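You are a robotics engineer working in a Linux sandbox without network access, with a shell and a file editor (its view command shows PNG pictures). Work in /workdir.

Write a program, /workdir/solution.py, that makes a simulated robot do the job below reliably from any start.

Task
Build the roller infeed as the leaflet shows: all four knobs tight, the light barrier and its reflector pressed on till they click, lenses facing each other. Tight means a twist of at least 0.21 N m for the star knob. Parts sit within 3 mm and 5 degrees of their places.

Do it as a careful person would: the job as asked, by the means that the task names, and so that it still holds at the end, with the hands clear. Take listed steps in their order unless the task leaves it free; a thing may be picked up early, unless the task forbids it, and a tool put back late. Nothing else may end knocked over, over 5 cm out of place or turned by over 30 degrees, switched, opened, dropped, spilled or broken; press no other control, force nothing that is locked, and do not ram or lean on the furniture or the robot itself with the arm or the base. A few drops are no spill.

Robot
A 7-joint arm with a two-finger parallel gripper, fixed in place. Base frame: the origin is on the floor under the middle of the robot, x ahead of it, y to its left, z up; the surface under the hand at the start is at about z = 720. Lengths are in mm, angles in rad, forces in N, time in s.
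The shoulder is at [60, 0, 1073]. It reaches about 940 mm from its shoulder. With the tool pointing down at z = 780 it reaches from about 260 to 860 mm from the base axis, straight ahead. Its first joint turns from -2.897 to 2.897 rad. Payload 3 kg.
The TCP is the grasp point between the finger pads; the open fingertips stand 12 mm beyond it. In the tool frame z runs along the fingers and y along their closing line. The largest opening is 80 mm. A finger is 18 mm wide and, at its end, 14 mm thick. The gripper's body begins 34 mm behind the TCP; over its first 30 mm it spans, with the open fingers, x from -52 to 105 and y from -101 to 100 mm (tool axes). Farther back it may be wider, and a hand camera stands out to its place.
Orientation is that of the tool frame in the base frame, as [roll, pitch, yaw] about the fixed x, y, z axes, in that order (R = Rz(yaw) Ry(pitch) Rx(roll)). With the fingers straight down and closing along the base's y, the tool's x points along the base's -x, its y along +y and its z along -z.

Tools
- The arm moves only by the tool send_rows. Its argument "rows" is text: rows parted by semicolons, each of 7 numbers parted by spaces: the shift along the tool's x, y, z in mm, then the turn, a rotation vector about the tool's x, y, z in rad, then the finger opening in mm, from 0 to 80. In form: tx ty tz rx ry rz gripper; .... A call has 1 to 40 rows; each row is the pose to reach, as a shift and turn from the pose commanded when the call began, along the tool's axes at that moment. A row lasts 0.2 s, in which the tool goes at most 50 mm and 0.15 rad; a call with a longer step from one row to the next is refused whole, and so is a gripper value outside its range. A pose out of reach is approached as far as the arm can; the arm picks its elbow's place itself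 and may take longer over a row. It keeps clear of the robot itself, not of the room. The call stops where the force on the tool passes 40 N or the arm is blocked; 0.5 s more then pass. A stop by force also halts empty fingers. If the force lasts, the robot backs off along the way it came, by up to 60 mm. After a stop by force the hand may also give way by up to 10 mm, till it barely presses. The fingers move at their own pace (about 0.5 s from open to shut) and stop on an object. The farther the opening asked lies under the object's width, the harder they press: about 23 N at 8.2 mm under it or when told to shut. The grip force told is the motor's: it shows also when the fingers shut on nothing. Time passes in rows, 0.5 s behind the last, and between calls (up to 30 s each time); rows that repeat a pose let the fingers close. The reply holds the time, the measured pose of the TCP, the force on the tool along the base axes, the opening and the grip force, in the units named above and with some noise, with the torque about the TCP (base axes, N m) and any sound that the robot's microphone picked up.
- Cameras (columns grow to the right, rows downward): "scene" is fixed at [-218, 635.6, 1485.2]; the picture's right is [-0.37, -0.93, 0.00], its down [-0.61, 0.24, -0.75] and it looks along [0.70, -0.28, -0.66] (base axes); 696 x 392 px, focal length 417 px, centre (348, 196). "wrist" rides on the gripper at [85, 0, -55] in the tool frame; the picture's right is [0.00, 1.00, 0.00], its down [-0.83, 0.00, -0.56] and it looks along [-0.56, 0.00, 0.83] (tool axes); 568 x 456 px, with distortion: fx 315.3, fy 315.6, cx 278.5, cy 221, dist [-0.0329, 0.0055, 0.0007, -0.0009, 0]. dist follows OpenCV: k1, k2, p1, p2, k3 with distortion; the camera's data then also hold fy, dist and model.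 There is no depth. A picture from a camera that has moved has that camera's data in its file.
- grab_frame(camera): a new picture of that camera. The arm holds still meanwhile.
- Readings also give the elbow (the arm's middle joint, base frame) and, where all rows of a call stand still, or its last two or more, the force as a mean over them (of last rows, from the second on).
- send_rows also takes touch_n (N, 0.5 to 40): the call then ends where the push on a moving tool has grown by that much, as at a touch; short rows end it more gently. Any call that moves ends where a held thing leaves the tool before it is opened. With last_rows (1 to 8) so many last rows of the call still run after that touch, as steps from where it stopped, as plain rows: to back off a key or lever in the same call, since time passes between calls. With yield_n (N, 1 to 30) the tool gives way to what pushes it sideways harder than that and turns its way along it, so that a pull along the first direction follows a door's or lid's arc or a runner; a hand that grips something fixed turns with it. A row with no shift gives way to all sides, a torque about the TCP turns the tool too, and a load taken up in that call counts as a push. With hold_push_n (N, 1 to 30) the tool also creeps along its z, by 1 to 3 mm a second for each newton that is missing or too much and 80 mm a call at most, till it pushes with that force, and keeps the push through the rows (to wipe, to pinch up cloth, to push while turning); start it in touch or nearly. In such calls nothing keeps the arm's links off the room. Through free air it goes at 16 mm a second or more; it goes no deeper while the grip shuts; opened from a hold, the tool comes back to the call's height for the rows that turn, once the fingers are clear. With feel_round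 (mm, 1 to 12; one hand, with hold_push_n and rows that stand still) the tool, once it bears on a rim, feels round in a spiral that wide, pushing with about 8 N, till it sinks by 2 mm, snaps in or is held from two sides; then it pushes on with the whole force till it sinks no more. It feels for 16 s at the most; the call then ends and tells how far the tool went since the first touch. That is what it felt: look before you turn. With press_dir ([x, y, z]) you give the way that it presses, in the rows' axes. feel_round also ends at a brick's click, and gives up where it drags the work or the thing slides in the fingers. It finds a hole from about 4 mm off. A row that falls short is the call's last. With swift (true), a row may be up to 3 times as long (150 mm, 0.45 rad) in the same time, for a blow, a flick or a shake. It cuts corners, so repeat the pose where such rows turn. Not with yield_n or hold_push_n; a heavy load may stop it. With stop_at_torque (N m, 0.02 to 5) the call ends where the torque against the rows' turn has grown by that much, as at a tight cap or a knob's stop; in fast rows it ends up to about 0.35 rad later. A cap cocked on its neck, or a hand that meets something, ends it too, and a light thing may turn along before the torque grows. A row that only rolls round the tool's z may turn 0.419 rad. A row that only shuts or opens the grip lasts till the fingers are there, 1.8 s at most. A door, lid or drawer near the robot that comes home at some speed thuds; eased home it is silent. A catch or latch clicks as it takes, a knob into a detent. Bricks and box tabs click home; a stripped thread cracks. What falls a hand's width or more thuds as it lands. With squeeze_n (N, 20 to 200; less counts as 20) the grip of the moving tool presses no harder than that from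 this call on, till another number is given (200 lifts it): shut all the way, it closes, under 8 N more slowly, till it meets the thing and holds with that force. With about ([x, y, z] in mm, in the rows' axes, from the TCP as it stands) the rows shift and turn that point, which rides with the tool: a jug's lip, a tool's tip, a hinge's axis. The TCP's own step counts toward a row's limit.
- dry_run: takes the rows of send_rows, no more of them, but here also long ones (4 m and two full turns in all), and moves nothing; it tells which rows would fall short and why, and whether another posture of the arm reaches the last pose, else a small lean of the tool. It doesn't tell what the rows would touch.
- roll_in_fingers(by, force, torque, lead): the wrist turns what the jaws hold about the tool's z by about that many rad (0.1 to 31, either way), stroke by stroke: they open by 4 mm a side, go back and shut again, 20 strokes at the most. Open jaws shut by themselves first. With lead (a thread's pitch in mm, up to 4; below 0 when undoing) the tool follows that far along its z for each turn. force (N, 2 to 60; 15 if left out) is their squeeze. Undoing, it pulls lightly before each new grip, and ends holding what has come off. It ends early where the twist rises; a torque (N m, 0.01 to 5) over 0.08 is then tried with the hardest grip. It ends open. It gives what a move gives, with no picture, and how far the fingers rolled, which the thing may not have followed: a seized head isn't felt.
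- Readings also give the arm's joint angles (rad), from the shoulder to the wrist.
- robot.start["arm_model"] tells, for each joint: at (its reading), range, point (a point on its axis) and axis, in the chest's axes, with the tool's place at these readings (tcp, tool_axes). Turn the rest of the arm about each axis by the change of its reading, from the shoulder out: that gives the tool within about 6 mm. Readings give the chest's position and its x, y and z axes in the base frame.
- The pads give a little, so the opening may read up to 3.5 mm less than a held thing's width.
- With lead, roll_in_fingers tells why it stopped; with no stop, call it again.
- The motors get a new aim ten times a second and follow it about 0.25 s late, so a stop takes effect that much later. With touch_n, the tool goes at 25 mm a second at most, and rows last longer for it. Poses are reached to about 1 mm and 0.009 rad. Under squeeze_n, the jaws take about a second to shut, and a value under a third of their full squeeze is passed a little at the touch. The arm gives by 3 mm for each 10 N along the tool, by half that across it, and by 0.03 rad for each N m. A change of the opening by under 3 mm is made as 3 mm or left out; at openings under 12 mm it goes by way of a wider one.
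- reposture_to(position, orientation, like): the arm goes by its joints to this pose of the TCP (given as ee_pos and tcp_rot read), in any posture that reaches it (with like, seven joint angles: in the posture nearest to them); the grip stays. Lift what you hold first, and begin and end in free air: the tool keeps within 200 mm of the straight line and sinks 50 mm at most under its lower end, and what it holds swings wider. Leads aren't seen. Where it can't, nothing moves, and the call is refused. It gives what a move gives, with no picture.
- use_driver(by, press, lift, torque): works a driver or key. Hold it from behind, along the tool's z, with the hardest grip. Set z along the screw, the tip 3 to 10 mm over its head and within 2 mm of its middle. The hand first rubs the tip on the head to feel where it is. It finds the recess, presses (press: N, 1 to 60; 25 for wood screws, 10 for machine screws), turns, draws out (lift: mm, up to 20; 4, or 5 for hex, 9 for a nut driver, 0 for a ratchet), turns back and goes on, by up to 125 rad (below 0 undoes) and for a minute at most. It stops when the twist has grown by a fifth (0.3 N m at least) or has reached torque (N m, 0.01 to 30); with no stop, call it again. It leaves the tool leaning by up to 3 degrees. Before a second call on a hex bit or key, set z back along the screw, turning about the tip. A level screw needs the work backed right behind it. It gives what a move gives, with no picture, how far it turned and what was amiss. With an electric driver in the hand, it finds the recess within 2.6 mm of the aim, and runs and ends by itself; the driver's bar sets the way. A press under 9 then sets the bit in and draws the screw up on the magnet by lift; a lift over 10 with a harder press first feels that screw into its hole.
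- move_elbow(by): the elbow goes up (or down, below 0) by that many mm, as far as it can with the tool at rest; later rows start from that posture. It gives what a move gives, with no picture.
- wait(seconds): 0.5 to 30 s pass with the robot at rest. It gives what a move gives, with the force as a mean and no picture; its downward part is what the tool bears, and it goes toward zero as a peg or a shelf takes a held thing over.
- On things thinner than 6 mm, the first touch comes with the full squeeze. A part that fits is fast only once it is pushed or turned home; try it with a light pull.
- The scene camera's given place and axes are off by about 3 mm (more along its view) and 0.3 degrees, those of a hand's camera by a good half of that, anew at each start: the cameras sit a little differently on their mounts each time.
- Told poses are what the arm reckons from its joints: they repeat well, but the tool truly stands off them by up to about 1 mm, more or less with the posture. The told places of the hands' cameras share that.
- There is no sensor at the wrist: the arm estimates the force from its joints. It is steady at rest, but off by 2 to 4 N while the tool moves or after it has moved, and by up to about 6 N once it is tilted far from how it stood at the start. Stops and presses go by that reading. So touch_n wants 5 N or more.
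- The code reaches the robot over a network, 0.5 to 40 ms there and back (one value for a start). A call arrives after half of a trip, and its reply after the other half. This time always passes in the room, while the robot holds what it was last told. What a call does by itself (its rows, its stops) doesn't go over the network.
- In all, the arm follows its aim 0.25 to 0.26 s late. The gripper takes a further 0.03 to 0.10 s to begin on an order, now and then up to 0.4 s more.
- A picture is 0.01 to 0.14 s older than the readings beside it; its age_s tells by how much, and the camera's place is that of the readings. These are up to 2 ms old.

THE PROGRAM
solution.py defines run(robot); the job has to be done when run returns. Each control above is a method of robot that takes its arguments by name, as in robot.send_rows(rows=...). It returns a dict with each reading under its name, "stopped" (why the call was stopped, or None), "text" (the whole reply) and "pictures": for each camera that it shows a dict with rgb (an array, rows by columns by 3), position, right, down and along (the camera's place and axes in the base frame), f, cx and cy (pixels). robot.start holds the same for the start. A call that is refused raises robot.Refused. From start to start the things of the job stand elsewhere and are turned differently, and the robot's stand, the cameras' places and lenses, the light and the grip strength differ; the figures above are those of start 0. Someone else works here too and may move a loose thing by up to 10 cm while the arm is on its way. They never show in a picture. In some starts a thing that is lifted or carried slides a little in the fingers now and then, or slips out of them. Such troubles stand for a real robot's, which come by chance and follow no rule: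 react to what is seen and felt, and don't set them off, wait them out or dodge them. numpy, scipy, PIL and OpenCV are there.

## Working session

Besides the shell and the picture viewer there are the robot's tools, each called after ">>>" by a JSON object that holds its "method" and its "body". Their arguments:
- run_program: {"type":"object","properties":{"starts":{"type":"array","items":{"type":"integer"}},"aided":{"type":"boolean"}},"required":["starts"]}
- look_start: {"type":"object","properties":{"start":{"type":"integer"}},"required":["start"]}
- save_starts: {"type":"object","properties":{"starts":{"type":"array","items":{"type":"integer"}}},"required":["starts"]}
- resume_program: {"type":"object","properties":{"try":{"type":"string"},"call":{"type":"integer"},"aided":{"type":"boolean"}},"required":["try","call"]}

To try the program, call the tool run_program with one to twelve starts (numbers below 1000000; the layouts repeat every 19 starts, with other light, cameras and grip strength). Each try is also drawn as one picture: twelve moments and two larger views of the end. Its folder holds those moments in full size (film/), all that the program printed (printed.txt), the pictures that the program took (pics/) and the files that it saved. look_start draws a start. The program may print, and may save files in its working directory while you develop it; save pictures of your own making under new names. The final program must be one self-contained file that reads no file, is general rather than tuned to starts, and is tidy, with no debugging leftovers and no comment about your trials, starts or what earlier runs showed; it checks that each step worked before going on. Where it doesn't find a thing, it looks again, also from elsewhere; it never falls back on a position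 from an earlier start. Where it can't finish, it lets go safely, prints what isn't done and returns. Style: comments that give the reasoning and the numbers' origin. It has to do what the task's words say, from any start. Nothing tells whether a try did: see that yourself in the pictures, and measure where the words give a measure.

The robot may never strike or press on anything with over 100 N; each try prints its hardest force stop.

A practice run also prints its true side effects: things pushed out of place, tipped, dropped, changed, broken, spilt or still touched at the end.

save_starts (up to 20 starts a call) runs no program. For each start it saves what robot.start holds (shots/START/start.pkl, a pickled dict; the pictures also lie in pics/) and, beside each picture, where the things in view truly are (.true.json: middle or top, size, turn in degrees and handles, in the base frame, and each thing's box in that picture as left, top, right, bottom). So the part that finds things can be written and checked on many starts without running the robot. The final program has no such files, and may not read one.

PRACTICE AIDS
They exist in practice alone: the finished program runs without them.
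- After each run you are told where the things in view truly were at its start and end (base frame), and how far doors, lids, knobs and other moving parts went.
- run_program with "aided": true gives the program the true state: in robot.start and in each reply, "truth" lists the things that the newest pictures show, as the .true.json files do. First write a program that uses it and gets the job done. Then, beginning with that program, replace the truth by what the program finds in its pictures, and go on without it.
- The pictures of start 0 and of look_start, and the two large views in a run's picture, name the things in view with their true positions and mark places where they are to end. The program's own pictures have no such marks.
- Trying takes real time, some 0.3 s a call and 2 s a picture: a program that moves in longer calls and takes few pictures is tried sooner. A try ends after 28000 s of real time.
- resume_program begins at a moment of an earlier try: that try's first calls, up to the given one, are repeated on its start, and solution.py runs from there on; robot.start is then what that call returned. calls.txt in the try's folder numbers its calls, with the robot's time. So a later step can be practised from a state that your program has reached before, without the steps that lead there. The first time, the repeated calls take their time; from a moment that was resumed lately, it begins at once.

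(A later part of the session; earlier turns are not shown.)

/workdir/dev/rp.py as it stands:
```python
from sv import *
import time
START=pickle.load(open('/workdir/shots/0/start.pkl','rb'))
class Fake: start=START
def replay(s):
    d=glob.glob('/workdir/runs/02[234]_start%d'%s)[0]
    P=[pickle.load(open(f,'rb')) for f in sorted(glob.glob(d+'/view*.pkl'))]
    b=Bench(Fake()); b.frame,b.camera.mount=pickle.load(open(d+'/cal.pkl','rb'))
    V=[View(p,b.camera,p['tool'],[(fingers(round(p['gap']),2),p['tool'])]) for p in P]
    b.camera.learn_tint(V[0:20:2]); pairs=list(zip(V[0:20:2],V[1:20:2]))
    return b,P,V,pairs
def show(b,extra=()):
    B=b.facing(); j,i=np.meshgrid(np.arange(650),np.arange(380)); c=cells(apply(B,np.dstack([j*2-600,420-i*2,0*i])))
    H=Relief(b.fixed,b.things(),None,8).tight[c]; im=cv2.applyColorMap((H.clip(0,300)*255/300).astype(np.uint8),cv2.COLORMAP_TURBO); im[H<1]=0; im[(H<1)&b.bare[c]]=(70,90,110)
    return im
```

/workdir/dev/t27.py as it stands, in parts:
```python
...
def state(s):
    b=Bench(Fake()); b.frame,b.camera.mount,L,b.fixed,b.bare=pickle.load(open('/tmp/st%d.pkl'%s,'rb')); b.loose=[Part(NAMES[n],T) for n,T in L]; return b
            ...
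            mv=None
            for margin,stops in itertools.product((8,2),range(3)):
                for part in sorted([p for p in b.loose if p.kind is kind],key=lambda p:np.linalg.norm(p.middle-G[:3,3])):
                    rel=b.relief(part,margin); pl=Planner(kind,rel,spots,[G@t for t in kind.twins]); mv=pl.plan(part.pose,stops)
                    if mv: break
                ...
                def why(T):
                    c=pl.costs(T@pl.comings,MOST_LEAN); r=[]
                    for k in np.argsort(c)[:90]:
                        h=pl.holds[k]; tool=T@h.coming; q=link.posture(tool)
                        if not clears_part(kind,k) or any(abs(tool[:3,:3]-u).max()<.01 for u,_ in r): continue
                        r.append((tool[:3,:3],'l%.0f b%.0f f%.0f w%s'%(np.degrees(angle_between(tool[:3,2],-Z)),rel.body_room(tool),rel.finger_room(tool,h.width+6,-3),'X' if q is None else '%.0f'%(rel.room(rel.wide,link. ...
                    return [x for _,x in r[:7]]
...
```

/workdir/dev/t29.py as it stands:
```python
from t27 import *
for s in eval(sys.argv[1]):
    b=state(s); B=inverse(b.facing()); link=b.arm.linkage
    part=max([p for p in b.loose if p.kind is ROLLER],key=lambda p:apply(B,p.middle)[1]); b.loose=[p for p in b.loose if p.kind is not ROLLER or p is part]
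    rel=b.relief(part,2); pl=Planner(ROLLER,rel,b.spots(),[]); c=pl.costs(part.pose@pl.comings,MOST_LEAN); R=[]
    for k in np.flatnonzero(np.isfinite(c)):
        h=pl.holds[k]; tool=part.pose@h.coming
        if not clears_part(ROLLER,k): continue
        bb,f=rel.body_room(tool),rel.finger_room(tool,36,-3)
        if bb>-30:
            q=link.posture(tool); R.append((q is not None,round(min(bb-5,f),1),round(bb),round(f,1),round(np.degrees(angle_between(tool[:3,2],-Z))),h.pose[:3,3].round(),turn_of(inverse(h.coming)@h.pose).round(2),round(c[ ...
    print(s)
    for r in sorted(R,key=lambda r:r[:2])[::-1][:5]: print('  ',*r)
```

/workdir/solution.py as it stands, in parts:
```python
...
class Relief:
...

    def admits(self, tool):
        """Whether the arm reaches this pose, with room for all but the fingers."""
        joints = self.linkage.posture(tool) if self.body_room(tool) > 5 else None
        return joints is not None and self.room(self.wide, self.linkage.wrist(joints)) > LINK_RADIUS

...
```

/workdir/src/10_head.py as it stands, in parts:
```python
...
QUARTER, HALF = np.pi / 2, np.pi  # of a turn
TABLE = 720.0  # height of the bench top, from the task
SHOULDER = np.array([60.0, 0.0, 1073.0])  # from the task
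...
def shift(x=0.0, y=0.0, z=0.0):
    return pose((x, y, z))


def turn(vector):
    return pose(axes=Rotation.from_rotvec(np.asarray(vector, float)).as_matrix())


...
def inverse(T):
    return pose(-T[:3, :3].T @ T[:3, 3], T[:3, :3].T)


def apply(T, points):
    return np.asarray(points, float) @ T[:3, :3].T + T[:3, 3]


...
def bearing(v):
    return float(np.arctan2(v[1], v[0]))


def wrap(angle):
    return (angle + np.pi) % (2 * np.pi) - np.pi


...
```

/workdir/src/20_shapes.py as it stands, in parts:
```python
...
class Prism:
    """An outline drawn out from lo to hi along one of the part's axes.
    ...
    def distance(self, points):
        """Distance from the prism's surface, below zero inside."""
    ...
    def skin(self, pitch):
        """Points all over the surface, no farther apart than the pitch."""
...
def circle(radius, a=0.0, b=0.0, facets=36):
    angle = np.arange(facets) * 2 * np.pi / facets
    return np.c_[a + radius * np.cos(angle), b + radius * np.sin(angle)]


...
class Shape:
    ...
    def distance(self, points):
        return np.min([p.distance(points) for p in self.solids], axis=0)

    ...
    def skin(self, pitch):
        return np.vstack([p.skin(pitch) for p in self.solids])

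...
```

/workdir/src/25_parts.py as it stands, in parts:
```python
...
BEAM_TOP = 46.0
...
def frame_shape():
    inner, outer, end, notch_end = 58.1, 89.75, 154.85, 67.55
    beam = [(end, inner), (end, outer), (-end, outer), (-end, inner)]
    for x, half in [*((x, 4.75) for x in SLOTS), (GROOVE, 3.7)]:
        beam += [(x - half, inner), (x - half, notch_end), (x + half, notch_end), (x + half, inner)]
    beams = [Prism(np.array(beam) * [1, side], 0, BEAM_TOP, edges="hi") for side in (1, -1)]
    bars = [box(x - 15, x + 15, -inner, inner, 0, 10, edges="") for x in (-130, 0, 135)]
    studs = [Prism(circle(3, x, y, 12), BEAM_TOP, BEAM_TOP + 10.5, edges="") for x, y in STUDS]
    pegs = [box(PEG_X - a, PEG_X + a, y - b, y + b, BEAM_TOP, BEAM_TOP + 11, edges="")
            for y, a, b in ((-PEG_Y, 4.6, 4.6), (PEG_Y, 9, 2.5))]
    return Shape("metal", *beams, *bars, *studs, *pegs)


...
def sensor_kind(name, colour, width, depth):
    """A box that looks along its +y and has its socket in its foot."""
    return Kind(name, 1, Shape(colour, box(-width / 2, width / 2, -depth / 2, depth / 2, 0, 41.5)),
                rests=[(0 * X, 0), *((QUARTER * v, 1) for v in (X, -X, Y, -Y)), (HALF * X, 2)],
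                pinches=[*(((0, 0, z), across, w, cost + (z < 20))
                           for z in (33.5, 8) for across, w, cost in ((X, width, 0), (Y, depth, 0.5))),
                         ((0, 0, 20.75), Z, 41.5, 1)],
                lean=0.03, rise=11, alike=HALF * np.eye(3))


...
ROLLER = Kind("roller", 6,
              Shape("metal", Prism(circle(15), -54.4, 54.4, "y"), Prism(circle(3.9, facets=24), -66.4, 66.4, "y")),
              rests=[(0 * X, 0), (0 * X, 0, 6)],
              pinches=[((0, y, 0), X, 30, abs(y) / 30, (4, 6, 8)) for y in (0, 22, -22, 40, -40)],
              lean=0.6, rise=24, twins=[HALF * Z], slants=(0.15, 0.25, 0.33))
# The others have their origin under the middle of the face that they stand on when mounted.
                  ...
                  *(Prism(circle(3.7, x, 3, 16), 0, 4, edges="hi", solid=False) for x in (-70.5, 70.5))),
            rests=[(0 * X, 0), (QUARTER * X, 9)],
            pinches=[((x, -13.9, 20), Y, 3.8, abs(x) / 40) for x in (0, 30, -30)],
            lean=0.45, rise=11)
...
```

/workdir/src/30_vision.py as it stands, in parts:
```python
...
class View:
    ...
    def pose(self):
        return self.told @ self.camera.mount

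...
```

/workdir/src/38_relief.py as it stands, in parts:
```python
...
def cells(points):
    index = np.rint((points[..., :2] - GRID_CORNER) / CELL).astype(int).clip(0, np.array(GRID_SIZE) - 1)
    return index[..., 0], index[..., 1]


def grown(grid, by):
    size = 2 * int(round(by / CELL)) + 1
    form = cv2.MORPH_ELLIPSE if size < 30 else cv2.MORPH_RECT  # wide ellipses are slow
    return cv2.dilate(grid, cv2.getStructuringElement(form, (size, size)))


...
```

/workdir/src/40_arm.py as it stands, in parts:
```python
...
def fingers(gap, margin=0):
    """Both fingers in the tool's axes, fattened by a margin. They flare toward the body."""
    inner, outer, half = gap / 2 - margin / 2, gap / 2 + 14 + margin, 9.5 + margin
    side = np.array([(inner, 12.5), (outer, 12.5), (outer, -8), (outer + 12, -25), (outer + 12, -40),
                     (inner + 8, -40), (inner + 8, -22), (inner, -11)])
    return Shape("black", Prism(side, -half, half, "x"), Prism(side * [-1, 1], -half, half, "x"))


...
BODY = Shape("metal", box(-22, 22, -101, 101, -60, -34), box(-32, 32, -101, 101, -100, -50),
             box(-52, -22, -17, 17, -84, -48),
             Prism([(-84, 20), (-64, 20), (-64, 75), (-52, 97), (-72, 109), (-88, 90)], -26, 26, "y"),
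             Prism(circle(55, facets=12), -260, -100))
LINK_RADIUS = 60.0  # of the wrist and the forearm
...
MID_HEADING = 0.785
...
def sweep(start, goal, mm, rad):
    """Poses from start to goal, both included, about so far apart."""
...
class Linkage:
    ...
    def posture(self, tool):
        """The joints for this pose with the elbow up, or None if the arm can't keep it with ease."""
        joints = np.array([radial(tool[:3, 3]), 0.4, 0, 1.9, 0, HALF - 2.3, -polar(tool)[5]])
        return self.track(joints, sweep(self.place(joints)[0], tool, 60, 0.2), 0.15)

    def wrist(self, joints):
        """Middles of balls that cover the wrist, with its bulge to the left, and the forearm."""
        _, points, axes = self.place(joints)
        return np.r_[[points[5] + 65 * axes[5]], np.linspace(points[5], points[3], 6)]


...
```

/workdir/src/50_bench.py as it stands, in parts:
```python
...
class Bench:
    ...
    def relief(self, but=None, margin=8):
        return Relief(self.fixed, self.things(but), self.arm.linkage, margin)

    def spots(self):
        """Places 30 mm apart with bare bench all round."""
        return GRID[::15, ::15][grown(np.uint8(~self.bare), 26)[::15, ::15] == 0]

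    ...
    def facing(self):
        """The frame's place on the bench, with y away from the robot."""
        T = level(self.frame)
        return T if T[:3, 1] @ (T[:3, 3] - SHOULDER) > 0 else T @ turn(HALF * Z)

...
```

```bash
cd /workdir; cat dev/m6.py; for r in 014 015 016 017; do echo "== $r"; tail -n 12 runs/${r}_start19/printed.txt | cut -c1-420; done; grep -n -i roll runs/01[4-7]_start19/calls.txt | cut -c1-200 | head
```

```text
def run(robot):
    a=Arm(robot)
    for k in range(3):
        o=a.note(robot.roll_in_fingers(by=25,force=15,torque=0.3,lead=1.0)); print(o['text'].replace('\n',' ')[:900]); print([k for k in o if k not in robot.start]); report(a.look(),'star knob','roller frame')
== 014
clock: 172.0 ee_pos: [650.5, 426.0, 811.8] tcp_rot: [-3.126, 0.008, 1.812] force: [-0.4, 0.8, 1.9] mean force: [-0.38, 0.89, 1.92] ft_torque: [-0.08, -0.03, 0.03] finger_gap: 48.3 grip_force: 0.0 joint angles: [0.759, 0.904, -0.176, 1.379, 0.178, 0.892, 1.864] elbow: [287.0, 195.0, 1204.9] chest position: [0.0, 0.1, 1073.1] chest axes: [[1.0, 0.0, 0.0], [0.0, 1.0, 0.0], [0.0, 0.0, 1.0]] fingers rolled: 16.232 strokes
['mean force', 'fingers rolled', 'strokes']
[('roller frame', [574.0, 394.0, 748.0], -45.0, 0), ('star knob', [722.0, 63.0, 735.0], -27.0, 90), ('star knob', [784.0, 254.0, 735.0], 107.0, 90), ('star knob', [652.0, 427.0, 794.0], -5.0, 0), ('star knob', [735.0, 212.0, 735.0], 115.0, 90)]
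clock: 233.0 ee_pos: [650.4, 426.9, 808.3] tcp_rot: [-3.142, 0.002, 1.801] force: [0.1, 0.9, 1.0] mean force: [0.12, 0.7, 1.14] ft_torque: [-0.14, 0.1, -0.01] finger_gap: 48.3 grip_force: 0.0 joint angles: [0.778, 0.906, -0.197, 1.396, 0.202, 0.862, 1.862] elbow: [284.0, 198.0, 1205.0] chest position: [0.0, 0.1, 1073.1] chest axes: [[1.0, 0.0, 0.0], [0.0, 1.0, 0.0], [0.0, 0.0, 1.0]] fingers rolled: 15.708 strokes: 6
['mean force', 'fingers rolled', 'strokes']
[('roller frame', [574.0, 394.0, 748.0], -45.0, 0), ('star knob', [722.0, 63.0, 735.0], -27.0, 90), ('star knob', [784.0, 254.0, 735.0], 107.0, 90), ('star knob', [649.0, 427.0, 791.0], 175.0, 0), ('star knob', [735.0, 212.0, 735.0], 115.0, 90)]
clock: 258.5 ee_pos: [650.0, 427.6, 808.1] tcp_rot: [3.14, 0.0, 2.822] force: [0.6, 0.4, 0.8] mean force: [0.43, 0.29, 0.84] ft_torque: [0.06, 0.15, -0.13] finger_gap: 48.3 grip_force: 0.0 joint angles: [0.637, 0.892, -0.012, 1.401, 0.014, 0.845, 0.939] elbow: [300.1, 175.8, 1206.9] chest position: [0.0, 0.1, 1073.1] chest axes: [[1.0, 0.0, 0.0], [0.0, 1.0, 0.0], [0.0, 0.0, 1.0]] fingers rolled: 2.374 strokes: 3 stop
['mean force', 'fingers rolled', 'strokes']
[('roller frame', [574.0, 394.0, 748.0], -45.0, 0), ('star knob', [722.0, 63.0, 735.0], -27.0, 90), ('star knob', [784.0, 254.0, 735.0], 107.0, 90), ('star knob', [652.0, 427.0, 791.0], -1.0, 0), ('star knob', [735.0, 212.0, 735.0], 115.0, 90)]
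== 015
6 rot -0.089 tq 0.11 gap 30.0 [(-45.0, [574.0, 394.0, 748.0]), (-5.0, [652.0, 426.0, 791.0])] []
7 rot -0.129 tq 0.05 gap 30.0 [(-45.0, [574.0, 394.0, 748.0]), (-7.0, [652.0, 426.0, 791.0])] []
8 rot -0.169 tq 0.15 gap 30.0 [(-45.0, [574.0, 394.0, 748.0]), (-9.0, [652.0, 426.0, 791.0])] []
9 rot -0.207 tq 0.08 gap 30.0 [(-45.0, [574.0, 394.0, 748.0]), (-11.0, [652.0, 426.0, 791.0])] []
10 rot -0.246 tq 0.12 gap 30.0 [(-45.0, [574.0, 394.0, 748.0]), (-13.0, [652.0, 426.0, 791.0])] []
11 rot -0.286 tq 0.18 gap 30.0 [(-45.0, [574.0, 394.0, 748.0]), (-15.0, [652.0, 426.0, 791.0])] []
12 rot -0.322 tq 0.22 gap 30.0 [(-45.0, [574.0, 394.0, 748.0]), (-17.0, [652.0, 426.0, 791.0])] []
13 rot -0.361 tq 0.28 gap 30.0 [(-45.0, [574.0, 394.0, 748.0]), (-19.0, [652.0, 426.0, 791.0])] []
0.5 0]] fingers rolled: 6.004 strokes: 3 [(-45.0, [573.0, 394.0, 748.0]), (-22.0, [651.0, 425.0, 791.0])]
0.8 0]] fingers rolled: 6.004 strokes: 5 [(-45.0, [573.0, 393.0, 748.0]), (-24.0, [651.0, 424.0, 791.0])]
1.2 0]] fingers rolled: 6.004 strokes: 3 [(-46.0, [573.0, 393.0, 748.0]), (-26.0, [651.0, 424.0, 791.0])]
2.0 0]] fingers rolled: 1.815 strokes: 5 stopped: it turns too hard, or the strokes slip, at about 0.88 N m [(-46.0, [573.0, 393.0, 748.0]), (-24.0, [651.0, 424.0, 791.0])]
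== 016
rot -0.522 tq 0.155 sd 0.105 gap 30.4 [-45.0, -26.0] [6.5, 0.5, 0.0]
rot -0.554 tq 0.165 sd 0.083 gap 30.4 [-45.0, -26.0] [4.4, -1.2, 0.5]
rot -0.585 tq 0.114 sd 0.048 gap 30.4 [-45.0, -27.0] [-0.6, -2.8, 1.0]
rot -0.585 tq 0.146 sd 0.086 gap 30.4 [-45.0, -26.0] [-3.3, -3.6, 2.2]
rot -0.550 tq 0.152 sd 0.092 gap 30.4 [-45.0, -26.0] [-1.4, -1.5, 1.1]
rot -0.524 tq 0.171 sd 0.105 gap 30.4 [-45.0, -26.0] [-2.0, -4.8, 2.4]
rot -0.489 tq 0.011 sd 0.085 gap 30.0 [-45.0, -26.0] [-1.7, -1.7, 3.9]
rot -0.463 tq -0.101 sd 0.100 gap 30.0 [-45.0, -26.0] [-3.8, -1.1, 3.3]
rot -0.438 tq -0.089 sd 0.111 gap 30.0 [-45.0, -25.0] [-4.5, -1.1, 5.0]
rot -0.413 tq -0.286 sd 0.140 gap 30.0 [-45.0, -24.0] [4.8, 3.1, 1.0]
rot -0.376 tq -0.209 sd 0.117 gap 30.0 [-45.0, -22.0] [1.8, 1.5, -0.8]
open -0.041 sd 0.006
== 017
[-45.0, -1.0]
T 0.15 rot -0.003 -0.02 30.0 [-45.0, -1.0] [-45.0, -1.0]  stopped in row 2: the torque grew by the amount asked; the commanded pose is now the measured one
T 0.25 rot -0.009 -0.03 30.0 [-45.0, -1.0] [-45.0, -1.0]  stopped in row 2: the torque grew by the amount asked; the commanded pose is now the measured one
T 0.25 rot -0.009 0.0 30.0 [-45.0, -1.0] [-45.0, -2.0]  stopped in row 2: the torque grew by the amount asked; the commanded pose is now the measured one
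T 0.35 rot -0.013 -0.28 30.0 [-45.0, -1.0] [-45.0, -2.0]  stopped in row 3: the torque grew by the amount asked; the commanded pose is now the measured one
T 0.35 rot -0.017 -0.2 30.0 [-45.0, -2.0] [-45.0, -3.0]  stopped in row 3: the torque grew by the amount asked; the commanded pose is now the measured one
T 0.5 rot -0.351 -0.29 30.0 [-45.0, -3.0] [-45.0, -20.0]  stopped in row 20: the torque grew by the amount asked; the commanded pose is now the measured one
T 0.5 rot -0.015 -0.22 30.0 [-45.0, -20.0] [-45.0, -20.0]  stopped in row 3: the torque grew by the amount asked; the commanded pose is now the measured one
T 0.7 rot -0.030 -0.11 30.0 [-45.0, -20.0] [-45.0, -20.0]  stopped in row 4: the torque grew by the amount asked; the commanded pose is now the measured one
T 0.7 rot -0.039 0.07 30.0 [-45.0, -20.0] [-45.0, -20.0]  stopped in row 4: the torque grew by the amount asked; the commanded pose is now the measured one
T 1.0 rot -0.197 -0.15 30.4 [-45.0, -20.0] [-45.0, -26.0]  stopped in row 12: the torque grew by the amount asked; the commanded pose is now the measured one
T 1.5 rot -0.762 0.46 30.0 [-45.0, -26.0] [-45.0, -30.0] 
runs/014_start19/calls.txt:76:76 172.0 s roll_in_fingers
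runs/014_start19/calls.txt:78:78 233.0 s roll_in_fingers
runs/014_start19/calls.txt:80:80 258.5 s roll_in_fingers
runs/015_start19/calls.txt:76:76 172.0 s roll_in_fingers
runs/015_start19/calls.txt:78:78 233.0 s roll_in_fingers
runs/015_start19/calls.txt:80:80 258.5 s roll_in_fingers
runs/015_start19/calls.txt:172:172 363.2 s roll_in_fingers
runs/015_start19/calls.txt:174:174 404.0 s roll_in_fingers
runs/015_start19/calls.txt:176:176 433.2 s roll_in_fingers
runs/015_start19/calls.txt:178:178 467.4 s roll_in_fingers
```

```bash
cd /workdir; python - <<'E'
p='src/25_parts.py'; s=open(p).read()
s=s.replace('''                     ((0, 0, 20.75), Z, 41.5, 1)],
            lean=0.03, rise=7,''','''                     ((0, 0, 20.75), Z, 41.5, 1)],
            lean=0.1, rise=7,''').replace("lean=0.03, rise=11, alike","lean=0.1, rise=11, alike")
s=s.replace('''              pinches=[((0, y, 0), X, 30, abs(y) / 30, (4, 6, 8)) for y in (0, 22, -22, 40, -40)],''',
'''              pinches=[*(((0, y, 0), X, 30, abs(y) / 30, (4, 6, 8)) for y in (0, 22, -22, 44, -44)),
                       *(((0, y, 0), X, 7.8, 6, (0, 2, 4, 6)) for y in (65, -65))],''')
s=s.replace('''            rests=[(0 * X, 0), (QUARTER * X, 9)],
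            pinches=[((x, -13.9, 20), Y, 3.8, abs(x) / 40) for x in (0, 30, -30)],''','''            rests=[(0 * X, 0), (QUARTER * Y, 1), (-QUARTER * Y, 1), (QUARTER * X, 2)],
            pinches=[((x, *point), across, 3.9, abs(x) / 40) for x in (0, 30, -30, 85, -85)
                     for point, across in (((-13.9, 20), Y), ((8, 2), Z))],''')
open(p,'w').write(s)
E
cat > src/45_plan.py <<'E'
# ---------------------------------------------------------------------------
# Planning: where the hand has room, how to hold a part, and where to set it down for a new hold.
# ---------------------------------------------------------------------------

class Relief:
    """The heights of the fixed things and of some (shape, pose), and the room that they leave."""

    def __init__(self, fixed, things, linkage, margin):
        self.linkage, self.tight = linkage, fixed.copy()
        for shape, T in things:
            points = apply(T, shape.skin(1.4))
            np.maximum.at(self.tight, cells(points), points[:, 2] - TABLE)
        self.roomy, self.wide = grown(self.tight, margin), grown(self.tight, LINK_RADIUS)

    @staticmethod
    def room(heights, points):
        return (points[:, 2] - TABLE - heights[cells(points)]).min()

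    def body_room(self, tool):
        return self.room(self.roomy, apply(tool, BODY.skin(10)))

    def finger_room(self, tool, gap, margin):
        return self.room(self.tight, apply(tool, fingers(round(gap), margin).skin(3)))

    def admits(self, tool, room=5):
        """Whether the arm reaches this pose, with room for all but the fingers."""
        joints = self.linkage.posture(tool) if self.body_room(tool) > room else None
        return joints is not None and self.room(self.wide, self.linkage.wrist(joints)) > LINK_RADIUS

    def way(self, start, goal, gap, load):
        """Poses from start to goal, raised over what lies between. `load` is held: points in the tool's axes."""
        points = np.vstack([BODY.skin(10), fingers(round(gap), 2).skin(6), load])
        poses = sweep(start, goal, 10, 0.06)
        need = np.array([15 - self.room(self.roomy, apply(T, points)) for T in poses]).clip(0)
        apart = np.abs(np.subtract.outer(*[np.arange(len(poses))] * 2))
        lift = (need - 8 * (apart - 3).clip(0)).max(1)  # ramps, level for 3 steps since rows cut corners
        return [start, *(shift(z=up) @ T for up, T in zip(lift, poses)), goal]


# The tool's pose in the part's axes: as it comes to take the part, and once the jaws are shut.
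Hold = collections.namedtuple("Hold", "coming pose width cost")
# One carry: the openings to take the part and to let it go, its pose then, and whether that is its seat.
Move = collections.namedtuple("Move", "hold take goal leave seated")
HOVER = 35.0  # the hand comes and goes along its z for this far
# How much wider than the part the jaws open, and the margin asked for round the fingers then.
# The last is for the rollers, whose gaps are barely wider than a finger.
SLACKS = ((16, 2), (10, 0), (6, -3))
MOST_LEAN = 1.1  # beyond it the hand's plug comes down on the bench


@functools.cache
def holds_of(kind):
    """Every pinch, from both sides, at every 15 degrees about its closing line, and at every depth."""
    holds = []
    for pinch, side, step, slant in itertools.product(kind.pinches, (1, -1), range(24), kind.slants):
        y, z = side * pinch.across, X if abs(pinch.across[2]) > 0.9 else -Z
        T, leaned = pose(pinch.point, np.c_[np.cross(y, z), y, z]), turn(Y * step * HALF / 12)
        holds += [Hold(*(U @ leaned @ shift(z=-short) for U in (T @ turn(X * slant), T)),
                       pinch.width, pinch.cost + short / 8) for short in pinch.shorts]
    return holds


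@functools.cache
def clears_part(kind, index):
    """Whether the open hand keeps off the part that it is to hold."""
    hold = holds_of(kind)[index]
    points = apply(inverse(hold.pose), kind.shape.skin(6))
    return min(BODY.distance(points).min() - 3, fingers(round(hold.width) + 5).distance(points).min()) > 0


def awkwardness(tools, most_lean):
    """A cost for each pose of the tool; infinite where it leans too far or the bench is in the way.

    Slanted fingers may start nearer to the bench, as the lower one rises while it shuts.
    """
    up, height = tools[:, 2, :3], tools[:, 2, 3] - TABLE
    lean, slant = np.arccos(-up[:, 2].clip(-1, 1)), np.abs(up[:, 1])
    tips = height + 12.5 * up[:, 2] - 9 * np.abs(up[:, 0]) - 30 * slant
    body = height + (up @ BODY.corners.T).min(1)
    fine = (lean < most_lean) & (slant < 0.5) & (tips > 2.4 - 8 * slant) & (body > 6)
    return np.where(fine, 1.5 * lean + 3 * slant, np.inf)


def twists(tools):
    """About how far the last joint stands from mid-range at each pose of the tool."""
    out = tools[:, :2, 3] - SHOULDER[:2]
    return wrap(np.arctan2(tools[:, 1, 1], tools[:, 0, 1]) - np.arctan2(out[:, 1], out[:, 0]) - QUARTER - MID_HEADING)


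class Planner:
    """Finds the next carry that brings one part nearer to its seat."""

    def __init__(self, kind, relief, spots, seat):
        self.kind, self.relief, self.spots = kind, relief, spots
        self.seats = [seat @ twin for twin in kind.twins]

    def opening(self, tool, width):
        """The widest opening with which the hand can come to this pose round a part, or None."""
        back = tool @ shift(z=-HOVER)
        for slack, margin in SLACKS:
            gap = min(width + slack, 80)
            if min(self.relief.finger_room(U, gap, margin) for U in (tool, back)) > 0.5:
                return gap if self.relief.body_room(back) > 5 and self.relief.admits(tool) else None
        return None

    def options(self, T, goals, seating, held):
        """(hold, opening, goal) for the holds that can take the part at T, the cheapest first."""
        holds = [held] if held else holds_of(self.kind)
        comings, poses, _, costs = map(np.array, zip(*holds))
        costs = costs / 2 + [awkwardness(goal @ poses, self.kind.lean if seating else MOST_LEAN) for goal in goals]
        if not held:
            costs += awkwardness(T @ comings, MOST_LEAN) + 0.05 * np.abs(twists(T @ comings))
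        if seating:
            costs += [0.1 * np.abs(twists(goal @ poses) - twists(T @ poses)) for goal in goals]

        @functools.cache
        def take(index):
            gap = self.opening(T @ comings[index], holds[index].width)
            return gap if gap and clears_part(self.kind, index) else None

        for flat in np.argsort(costs, axis=None, kind="stable")[:np.isfinite(costs).sum()]:
            k, index = divmod(flat, len(holds))
            if held or take(index):
                yield holds[index], None if held else take(index), goals[k]

    def stopovers(self, T, rest, hold):
        """Poses on free spots in which the part rests that way: the nearest and least turned first."""
        yaw = bearing((T @ hold.pose)[:3, 1]) - bearing((rest @ hold.pose)[:3, 1])
        near = self.spots[np.argsort(np.linalg.norm(self.spots - T[:2, 3], axis=1))[:40]]
        for spot, swing in itertools.product(near, sorted(np.radians(np.arange(-150, 181, 30)), key=abs)):
            U = shift(*spot) @ turn(Z * (yaw + swing)) @ rest
            if not self.relief.roomy[cells(apply(U, self.kind.shape.skin(6)))].any():
                yield U

    def plan(self, T, stops, held=None):
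        """The first carry of a way to the seat with so many stopovers, or None. The hand may have a hold already."""
        if stops == 0:
            for hold, take, goal in self.options(T, self.seats, True, held):
                if leave := self.opening(goal @ hold.pose, hold.width):
                    return Move(hold, take, goal, leave, True)
            return None
        rests = {tuple((rest.pose @ twin)[2].round(2)): shift(z=TABLE) @ rest.pose @ twin
                 for rest in self.kind.rests if rest.stops < stops for twin in self.kind.twins}
        for hold, take, rest in itertools.islice(self.options(T, list(rests.values()), False, held), 8):
            free = ((U, self.opening(U @ hold.pose, hold.width)) for U in self.stopovers(T, rest, hold))
            for goal, leave in itertools.islice(((U, gap) for U, gap in free if gap), 24):
                if self.plan(goal, stops - 1):
                    return Move(hold, take, goal, leave, False)
        return None


E
cd dev; sed -i 's/\[G@t for t in kind.twins\]/G/; s/pl.costs(T@pl.comings,MOST_LEAN)/awkwardness(T@np.array([h.coming for h in holds_of(kind)]),MOST_LEAN)/; s/pl.holds\[k\]/holds_of(kind)[k]/' t27.py;  (python t27.py "range(39,48)" > /tmp/a.txt 2>&1 &  python t27.py "range(48,58)" > /tmp/b.txt 2>&1; wait; cat /tmp/a.txt /tmp/b.txt)
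```

```text
39 7s rail:[0 15>15]
    40 light barrier 1 at [185.94 110.36   9.9 ] r 724 ['l0 b-36 f9 w77', 'l0 b-42 f3 wX', 'l0 b-40 f9 w77', 'l0 b-42 f7 w75', 'l15 b-87 f4 wX', 'l15 b-38 f8 w79', 'l15 b-57 f6 w96'] seat ['l0 b42 f25 w145', 'l0 b23 f5 w125']
40 6s ller:[0 0>0 s0.33 y0 z8] rail:[0 7>0] rier:FAIL
41 4s rail:[0 15>15]
42 5s ller:[0 0>0 s0.15 y44 z4]
43 5s
44 4s stop:[0 0>0 s0.22 y-44 z53]
45 7s ller:[0 0>0 s0.15 y-44 z4]
46 7s ller:[0 15>15 s0.15 y2 z6] rail:[0 15>15]
47 6s ller:[0 0>0 s0.15 y0 z4] stop:[0 15>15 s0.00 y22 z53]
48 7s
49 5s ller:[0 0>0 s0.15 y0 z4] rier:[M2 0>0][1 30>60].
50 18s knob:[M2 0>0][1 30>60].
    51 roller 1 at [-258.1   169.71   15.  ] r 708 ['l0 b-94 f-19 wX', 'l0 b-138 f4 w123', 'l15 b-66 f-3 wX', 'l15 b-94 f-31 w107'] seat ['l0 b23 f9 wX', 'l0 b23 f9 w131']
51 11s ller:[0 15>15 s0.00 y1 z4] ller:FAIL
52 6s
53 4s ller:[0 0>0 s0.15 y0 z6]
54 2s ller:[0 0>0 s0.33 y0 z8]
55 2s ller:[0 0>0 s0.25 y0 z6]
56 4s ller:[0 0>0 s0.25 y0 z6] stop:[0 0>0 s0.44 y0 z55]
57 4s ller:[M1 0>0 s0.25 y-65 z6].
```

```bash
cd /workdir/dev; sed -i 's/pl=Planner(ROLLER,rel,b.spots(),\[\]); c=pl.costs(part.pose@pl.comings,MOST_LEAN)/c=awkwardness(part.pose@np.array([h.coming for h in holds_of(ROLLER)]),MOST_LEAN)/; s/pl.holds\[k\]/holds_of(ROLLER)[k]/; s/rel.finger_room(tool,36,-3)/rel.finger_room(tool,h.width+6,-3)/; s/round(c\[k\],1))/round(c[k],1),round(rel.body_room(tool@shift(z=-35))),q is not None and round(rel.room(rel.wide,link.wrist(q))-60))/' t29.py; python t29.py "[51]"
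```

```text
51
   True -8.2 -3 1.3 19 [  0. -44.   8.] [-0.33  0.    0.  ] 1.5 31 96
   True -10.4 -5 2.0 21 [  0. -46.   8.] [-0.24 -0.    0.06] 1.3 27 106
   True -11.0 -6 4.2 14 [  0. -65.   6.] [-0.25  0.    0.  ] 1.1 40 100
   True -21.3 -16 3.5 14 [  0. -44.   8.] [-0.25  0.    0.  ] 1.1 29 109
   True -22.2 -17 2.0 21 [  0. -24.   8.] [-0.24 -0.    0.06] 1.3 27 102
```

```bash
cd /workdir; python - <<'E'
p='src/25_parts.py'; s=open(p).read()
s=s.replace("X, 7.8, 6, (0, 2, 4, 6))","X, 7.8, 6, (0, 2, 4, 6, 8))").replace("slants=(0.15, 0.25, 0.33))","slants=(0.15, 0.25, 0.33, 0.45))")
open(p,'w').write(s)
p='src/45_plan.py'; s=open(p).read()
s=s.replace("def awkwardness(tools, most_lean):","def awkwardness(tools, widths, most_lean):").replace("- 30 * slant\n","- (widths / 2 + 15) * slant\n")
s=s.replace("comings, poses, _, costs = map","comings, poses, widths, costs = map")
s=s.replace("""        costs = costs / 2 + [awkwardness(goal @ poses, self.kind.lean if seating else MOST_LEAN) for goal in goals]""","""        most_lean = self.kind.lean if seating else MOST_LEAN
        costs = costs / 2 + [awkwardness(goal @ poses, widths, most_lean) for goal in goals]""")
s=s.replace("awkwardness(T @ comings, MOST_LEAN)","awkwardness(T @ comings, widths, MOST_LEAN)")
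open(p,'w').write(s)
E
cd dev; sed -i 's/holds_of(kind)\]),MOST_LEAN/holds_of(kind)]),30,MOST_LEAN/' t27.py; python t27.py "[51,57]"
```

```text
    51 roller 1 at [-258.1   169.71   15.  ] r 708 ['l0 b-94 f-19 wX', 'l0 b-46 f11 w118', 'l15 b-94 f-31 wX', 'l15 b-64 f2 w103'] seat ['l0 b27 f13 wX', 'l0 b23 f9 w131']
51 8s ller:[0 15>15 s0.00 y1 z4] ller:FAIL
57 5s ller:[M1 0>0 s0.25 y-65 z6].
```

```bash
cd /workdir/dev; sed -i 's/holds_of(ROLLER)\]),MOST_LEAN/holds_of(ROLLER)]),np.array([h.width for h in holds_of(ROLLER)]),MOST_LEAN/' t29.py; python t29.py "[51]"; python - <<'E'
from t27 import *
b=state(51); B=inverse(b.facing()); part=max([p for p in b.loose if p.kind is ROLLER],key=lambda p:apply(B,p.middle)[1])
print(apply(B@part.pose,[[0,-66,0],[0,66,0]]))
for x in (-290,-260,-230,-200,-170,-140):
    ys=np.arange(150,260,2.); h=b.fixed[cells(apply(b.facing(),np.c_[0*ys+x,ys,0*ys]))]; print(x,ys[h>0][:1],h[-1])
E
```

```text
51
   True -6.7 -2 6.2 14 [  0. -65.   8.] [-0.25  0.    0.  ] 1.1 42 102
   True -8.2 -3 4.9 19 [  0. -65.   8.] [-0.33  0.    0.  ] 1.5 33 99
   True -8.2 -3 1.3 19 [  0. -44.   8.] [-0.33  0.    0.  ] 1.5 31 96
   True -10.1 -5 3.0 19 [  0. -65.   6.] [-0.33  0.    0.  ] 1.5 31 97
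   True -10.4 -5 2.0 21 [  0. -46.   8.] [-0.24 -0.    0.06] 1.3 27 106
[[-198.17  142.08   15.  ]
 [-318.04  197.34   15.  ]]
-290 [] 0.0
-260 [184.] 124.57502
-230 [184.] 126.0657
-200 [184.] 122.8498
-170 [186.] 124.34047
-140 [184.] 123.43678
```

```bash
cd /workdir; python - <<'E'
p='src/45_plan.py'; s=open(p).read()
s=s.replace('''        self.linkage, self.tight = linkage, fixed.copy()
''','''        self.linkage, self.margin, self.tight = linkage, margin, fixed.copy()
''')
s=s.replace('''    def body_room(self, tool):
        return self.room(self.roomy, apply(tool, BODY.skin(10)))
''','''    def body_room(self, tool):
        """The room under the hand beyond the margin. Its rounded edges give it 3 mm more than BODY."""
        return self.room(self.roomy, apply(tool, BODY.skin(10))) + 3 - self.margin
''')
s=s.replace("def admits(self, tool, room=5):","def admits(self, tool):").replace("if self.body_room(tool) > room else","if self.body_room(tool) > 0 else")
s=s.replace("self.relief.body_room(back) > 5 and","self.relief.body_room(back) > 0 and")
s=s.replace('''MOST_LEAN = 1.1''','''MARGINS = (8, 4, 0)  # round the hand's body; the narrow ones serve only where nothing else does
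MOST_LEAN = 1.1''')
open(p,'w').write(s)
p='src/25_parts.py'; s=open(p).read()
s=s.replace("slants=(0.15, 0.25, 0.33, 0.45))","slants=(0.15, 0.25, 0.33))")
s=s.replace('''Prism(circle(3, x, y, 12), BEAM_TOP, BEAM_TOP + 10.5, edges="")''','''Prism(circle(3, x, y, 12), BEAM_TOP, BEAM_TOP + 10.5, edges="")''')
open(p,'w').write(s)
E
cd dev; sed -i 's/itertools.product((8,2),range(3))/itertools.product(MARGINS,range(3))/; s/.M. if margin<8 else ../"M%d "%margin if margin<8 else ""/' t27.py; python t27.py "[51,57,49,50]"
```

```text
51 7s ller:[0 15>15 s0.00 y1 z4] ller:[M0 0 0>0 s0.33 y-44 z8]
57 3s ller:[M4 0 30>30 s0.15 y-48 z7]
49 2s ller:[0 0>0 s0.15 y0 z4] rier:[M4 2 0>0][1 30>60].
50 9s knob:[M4 2 0>0][1 30>60].
```

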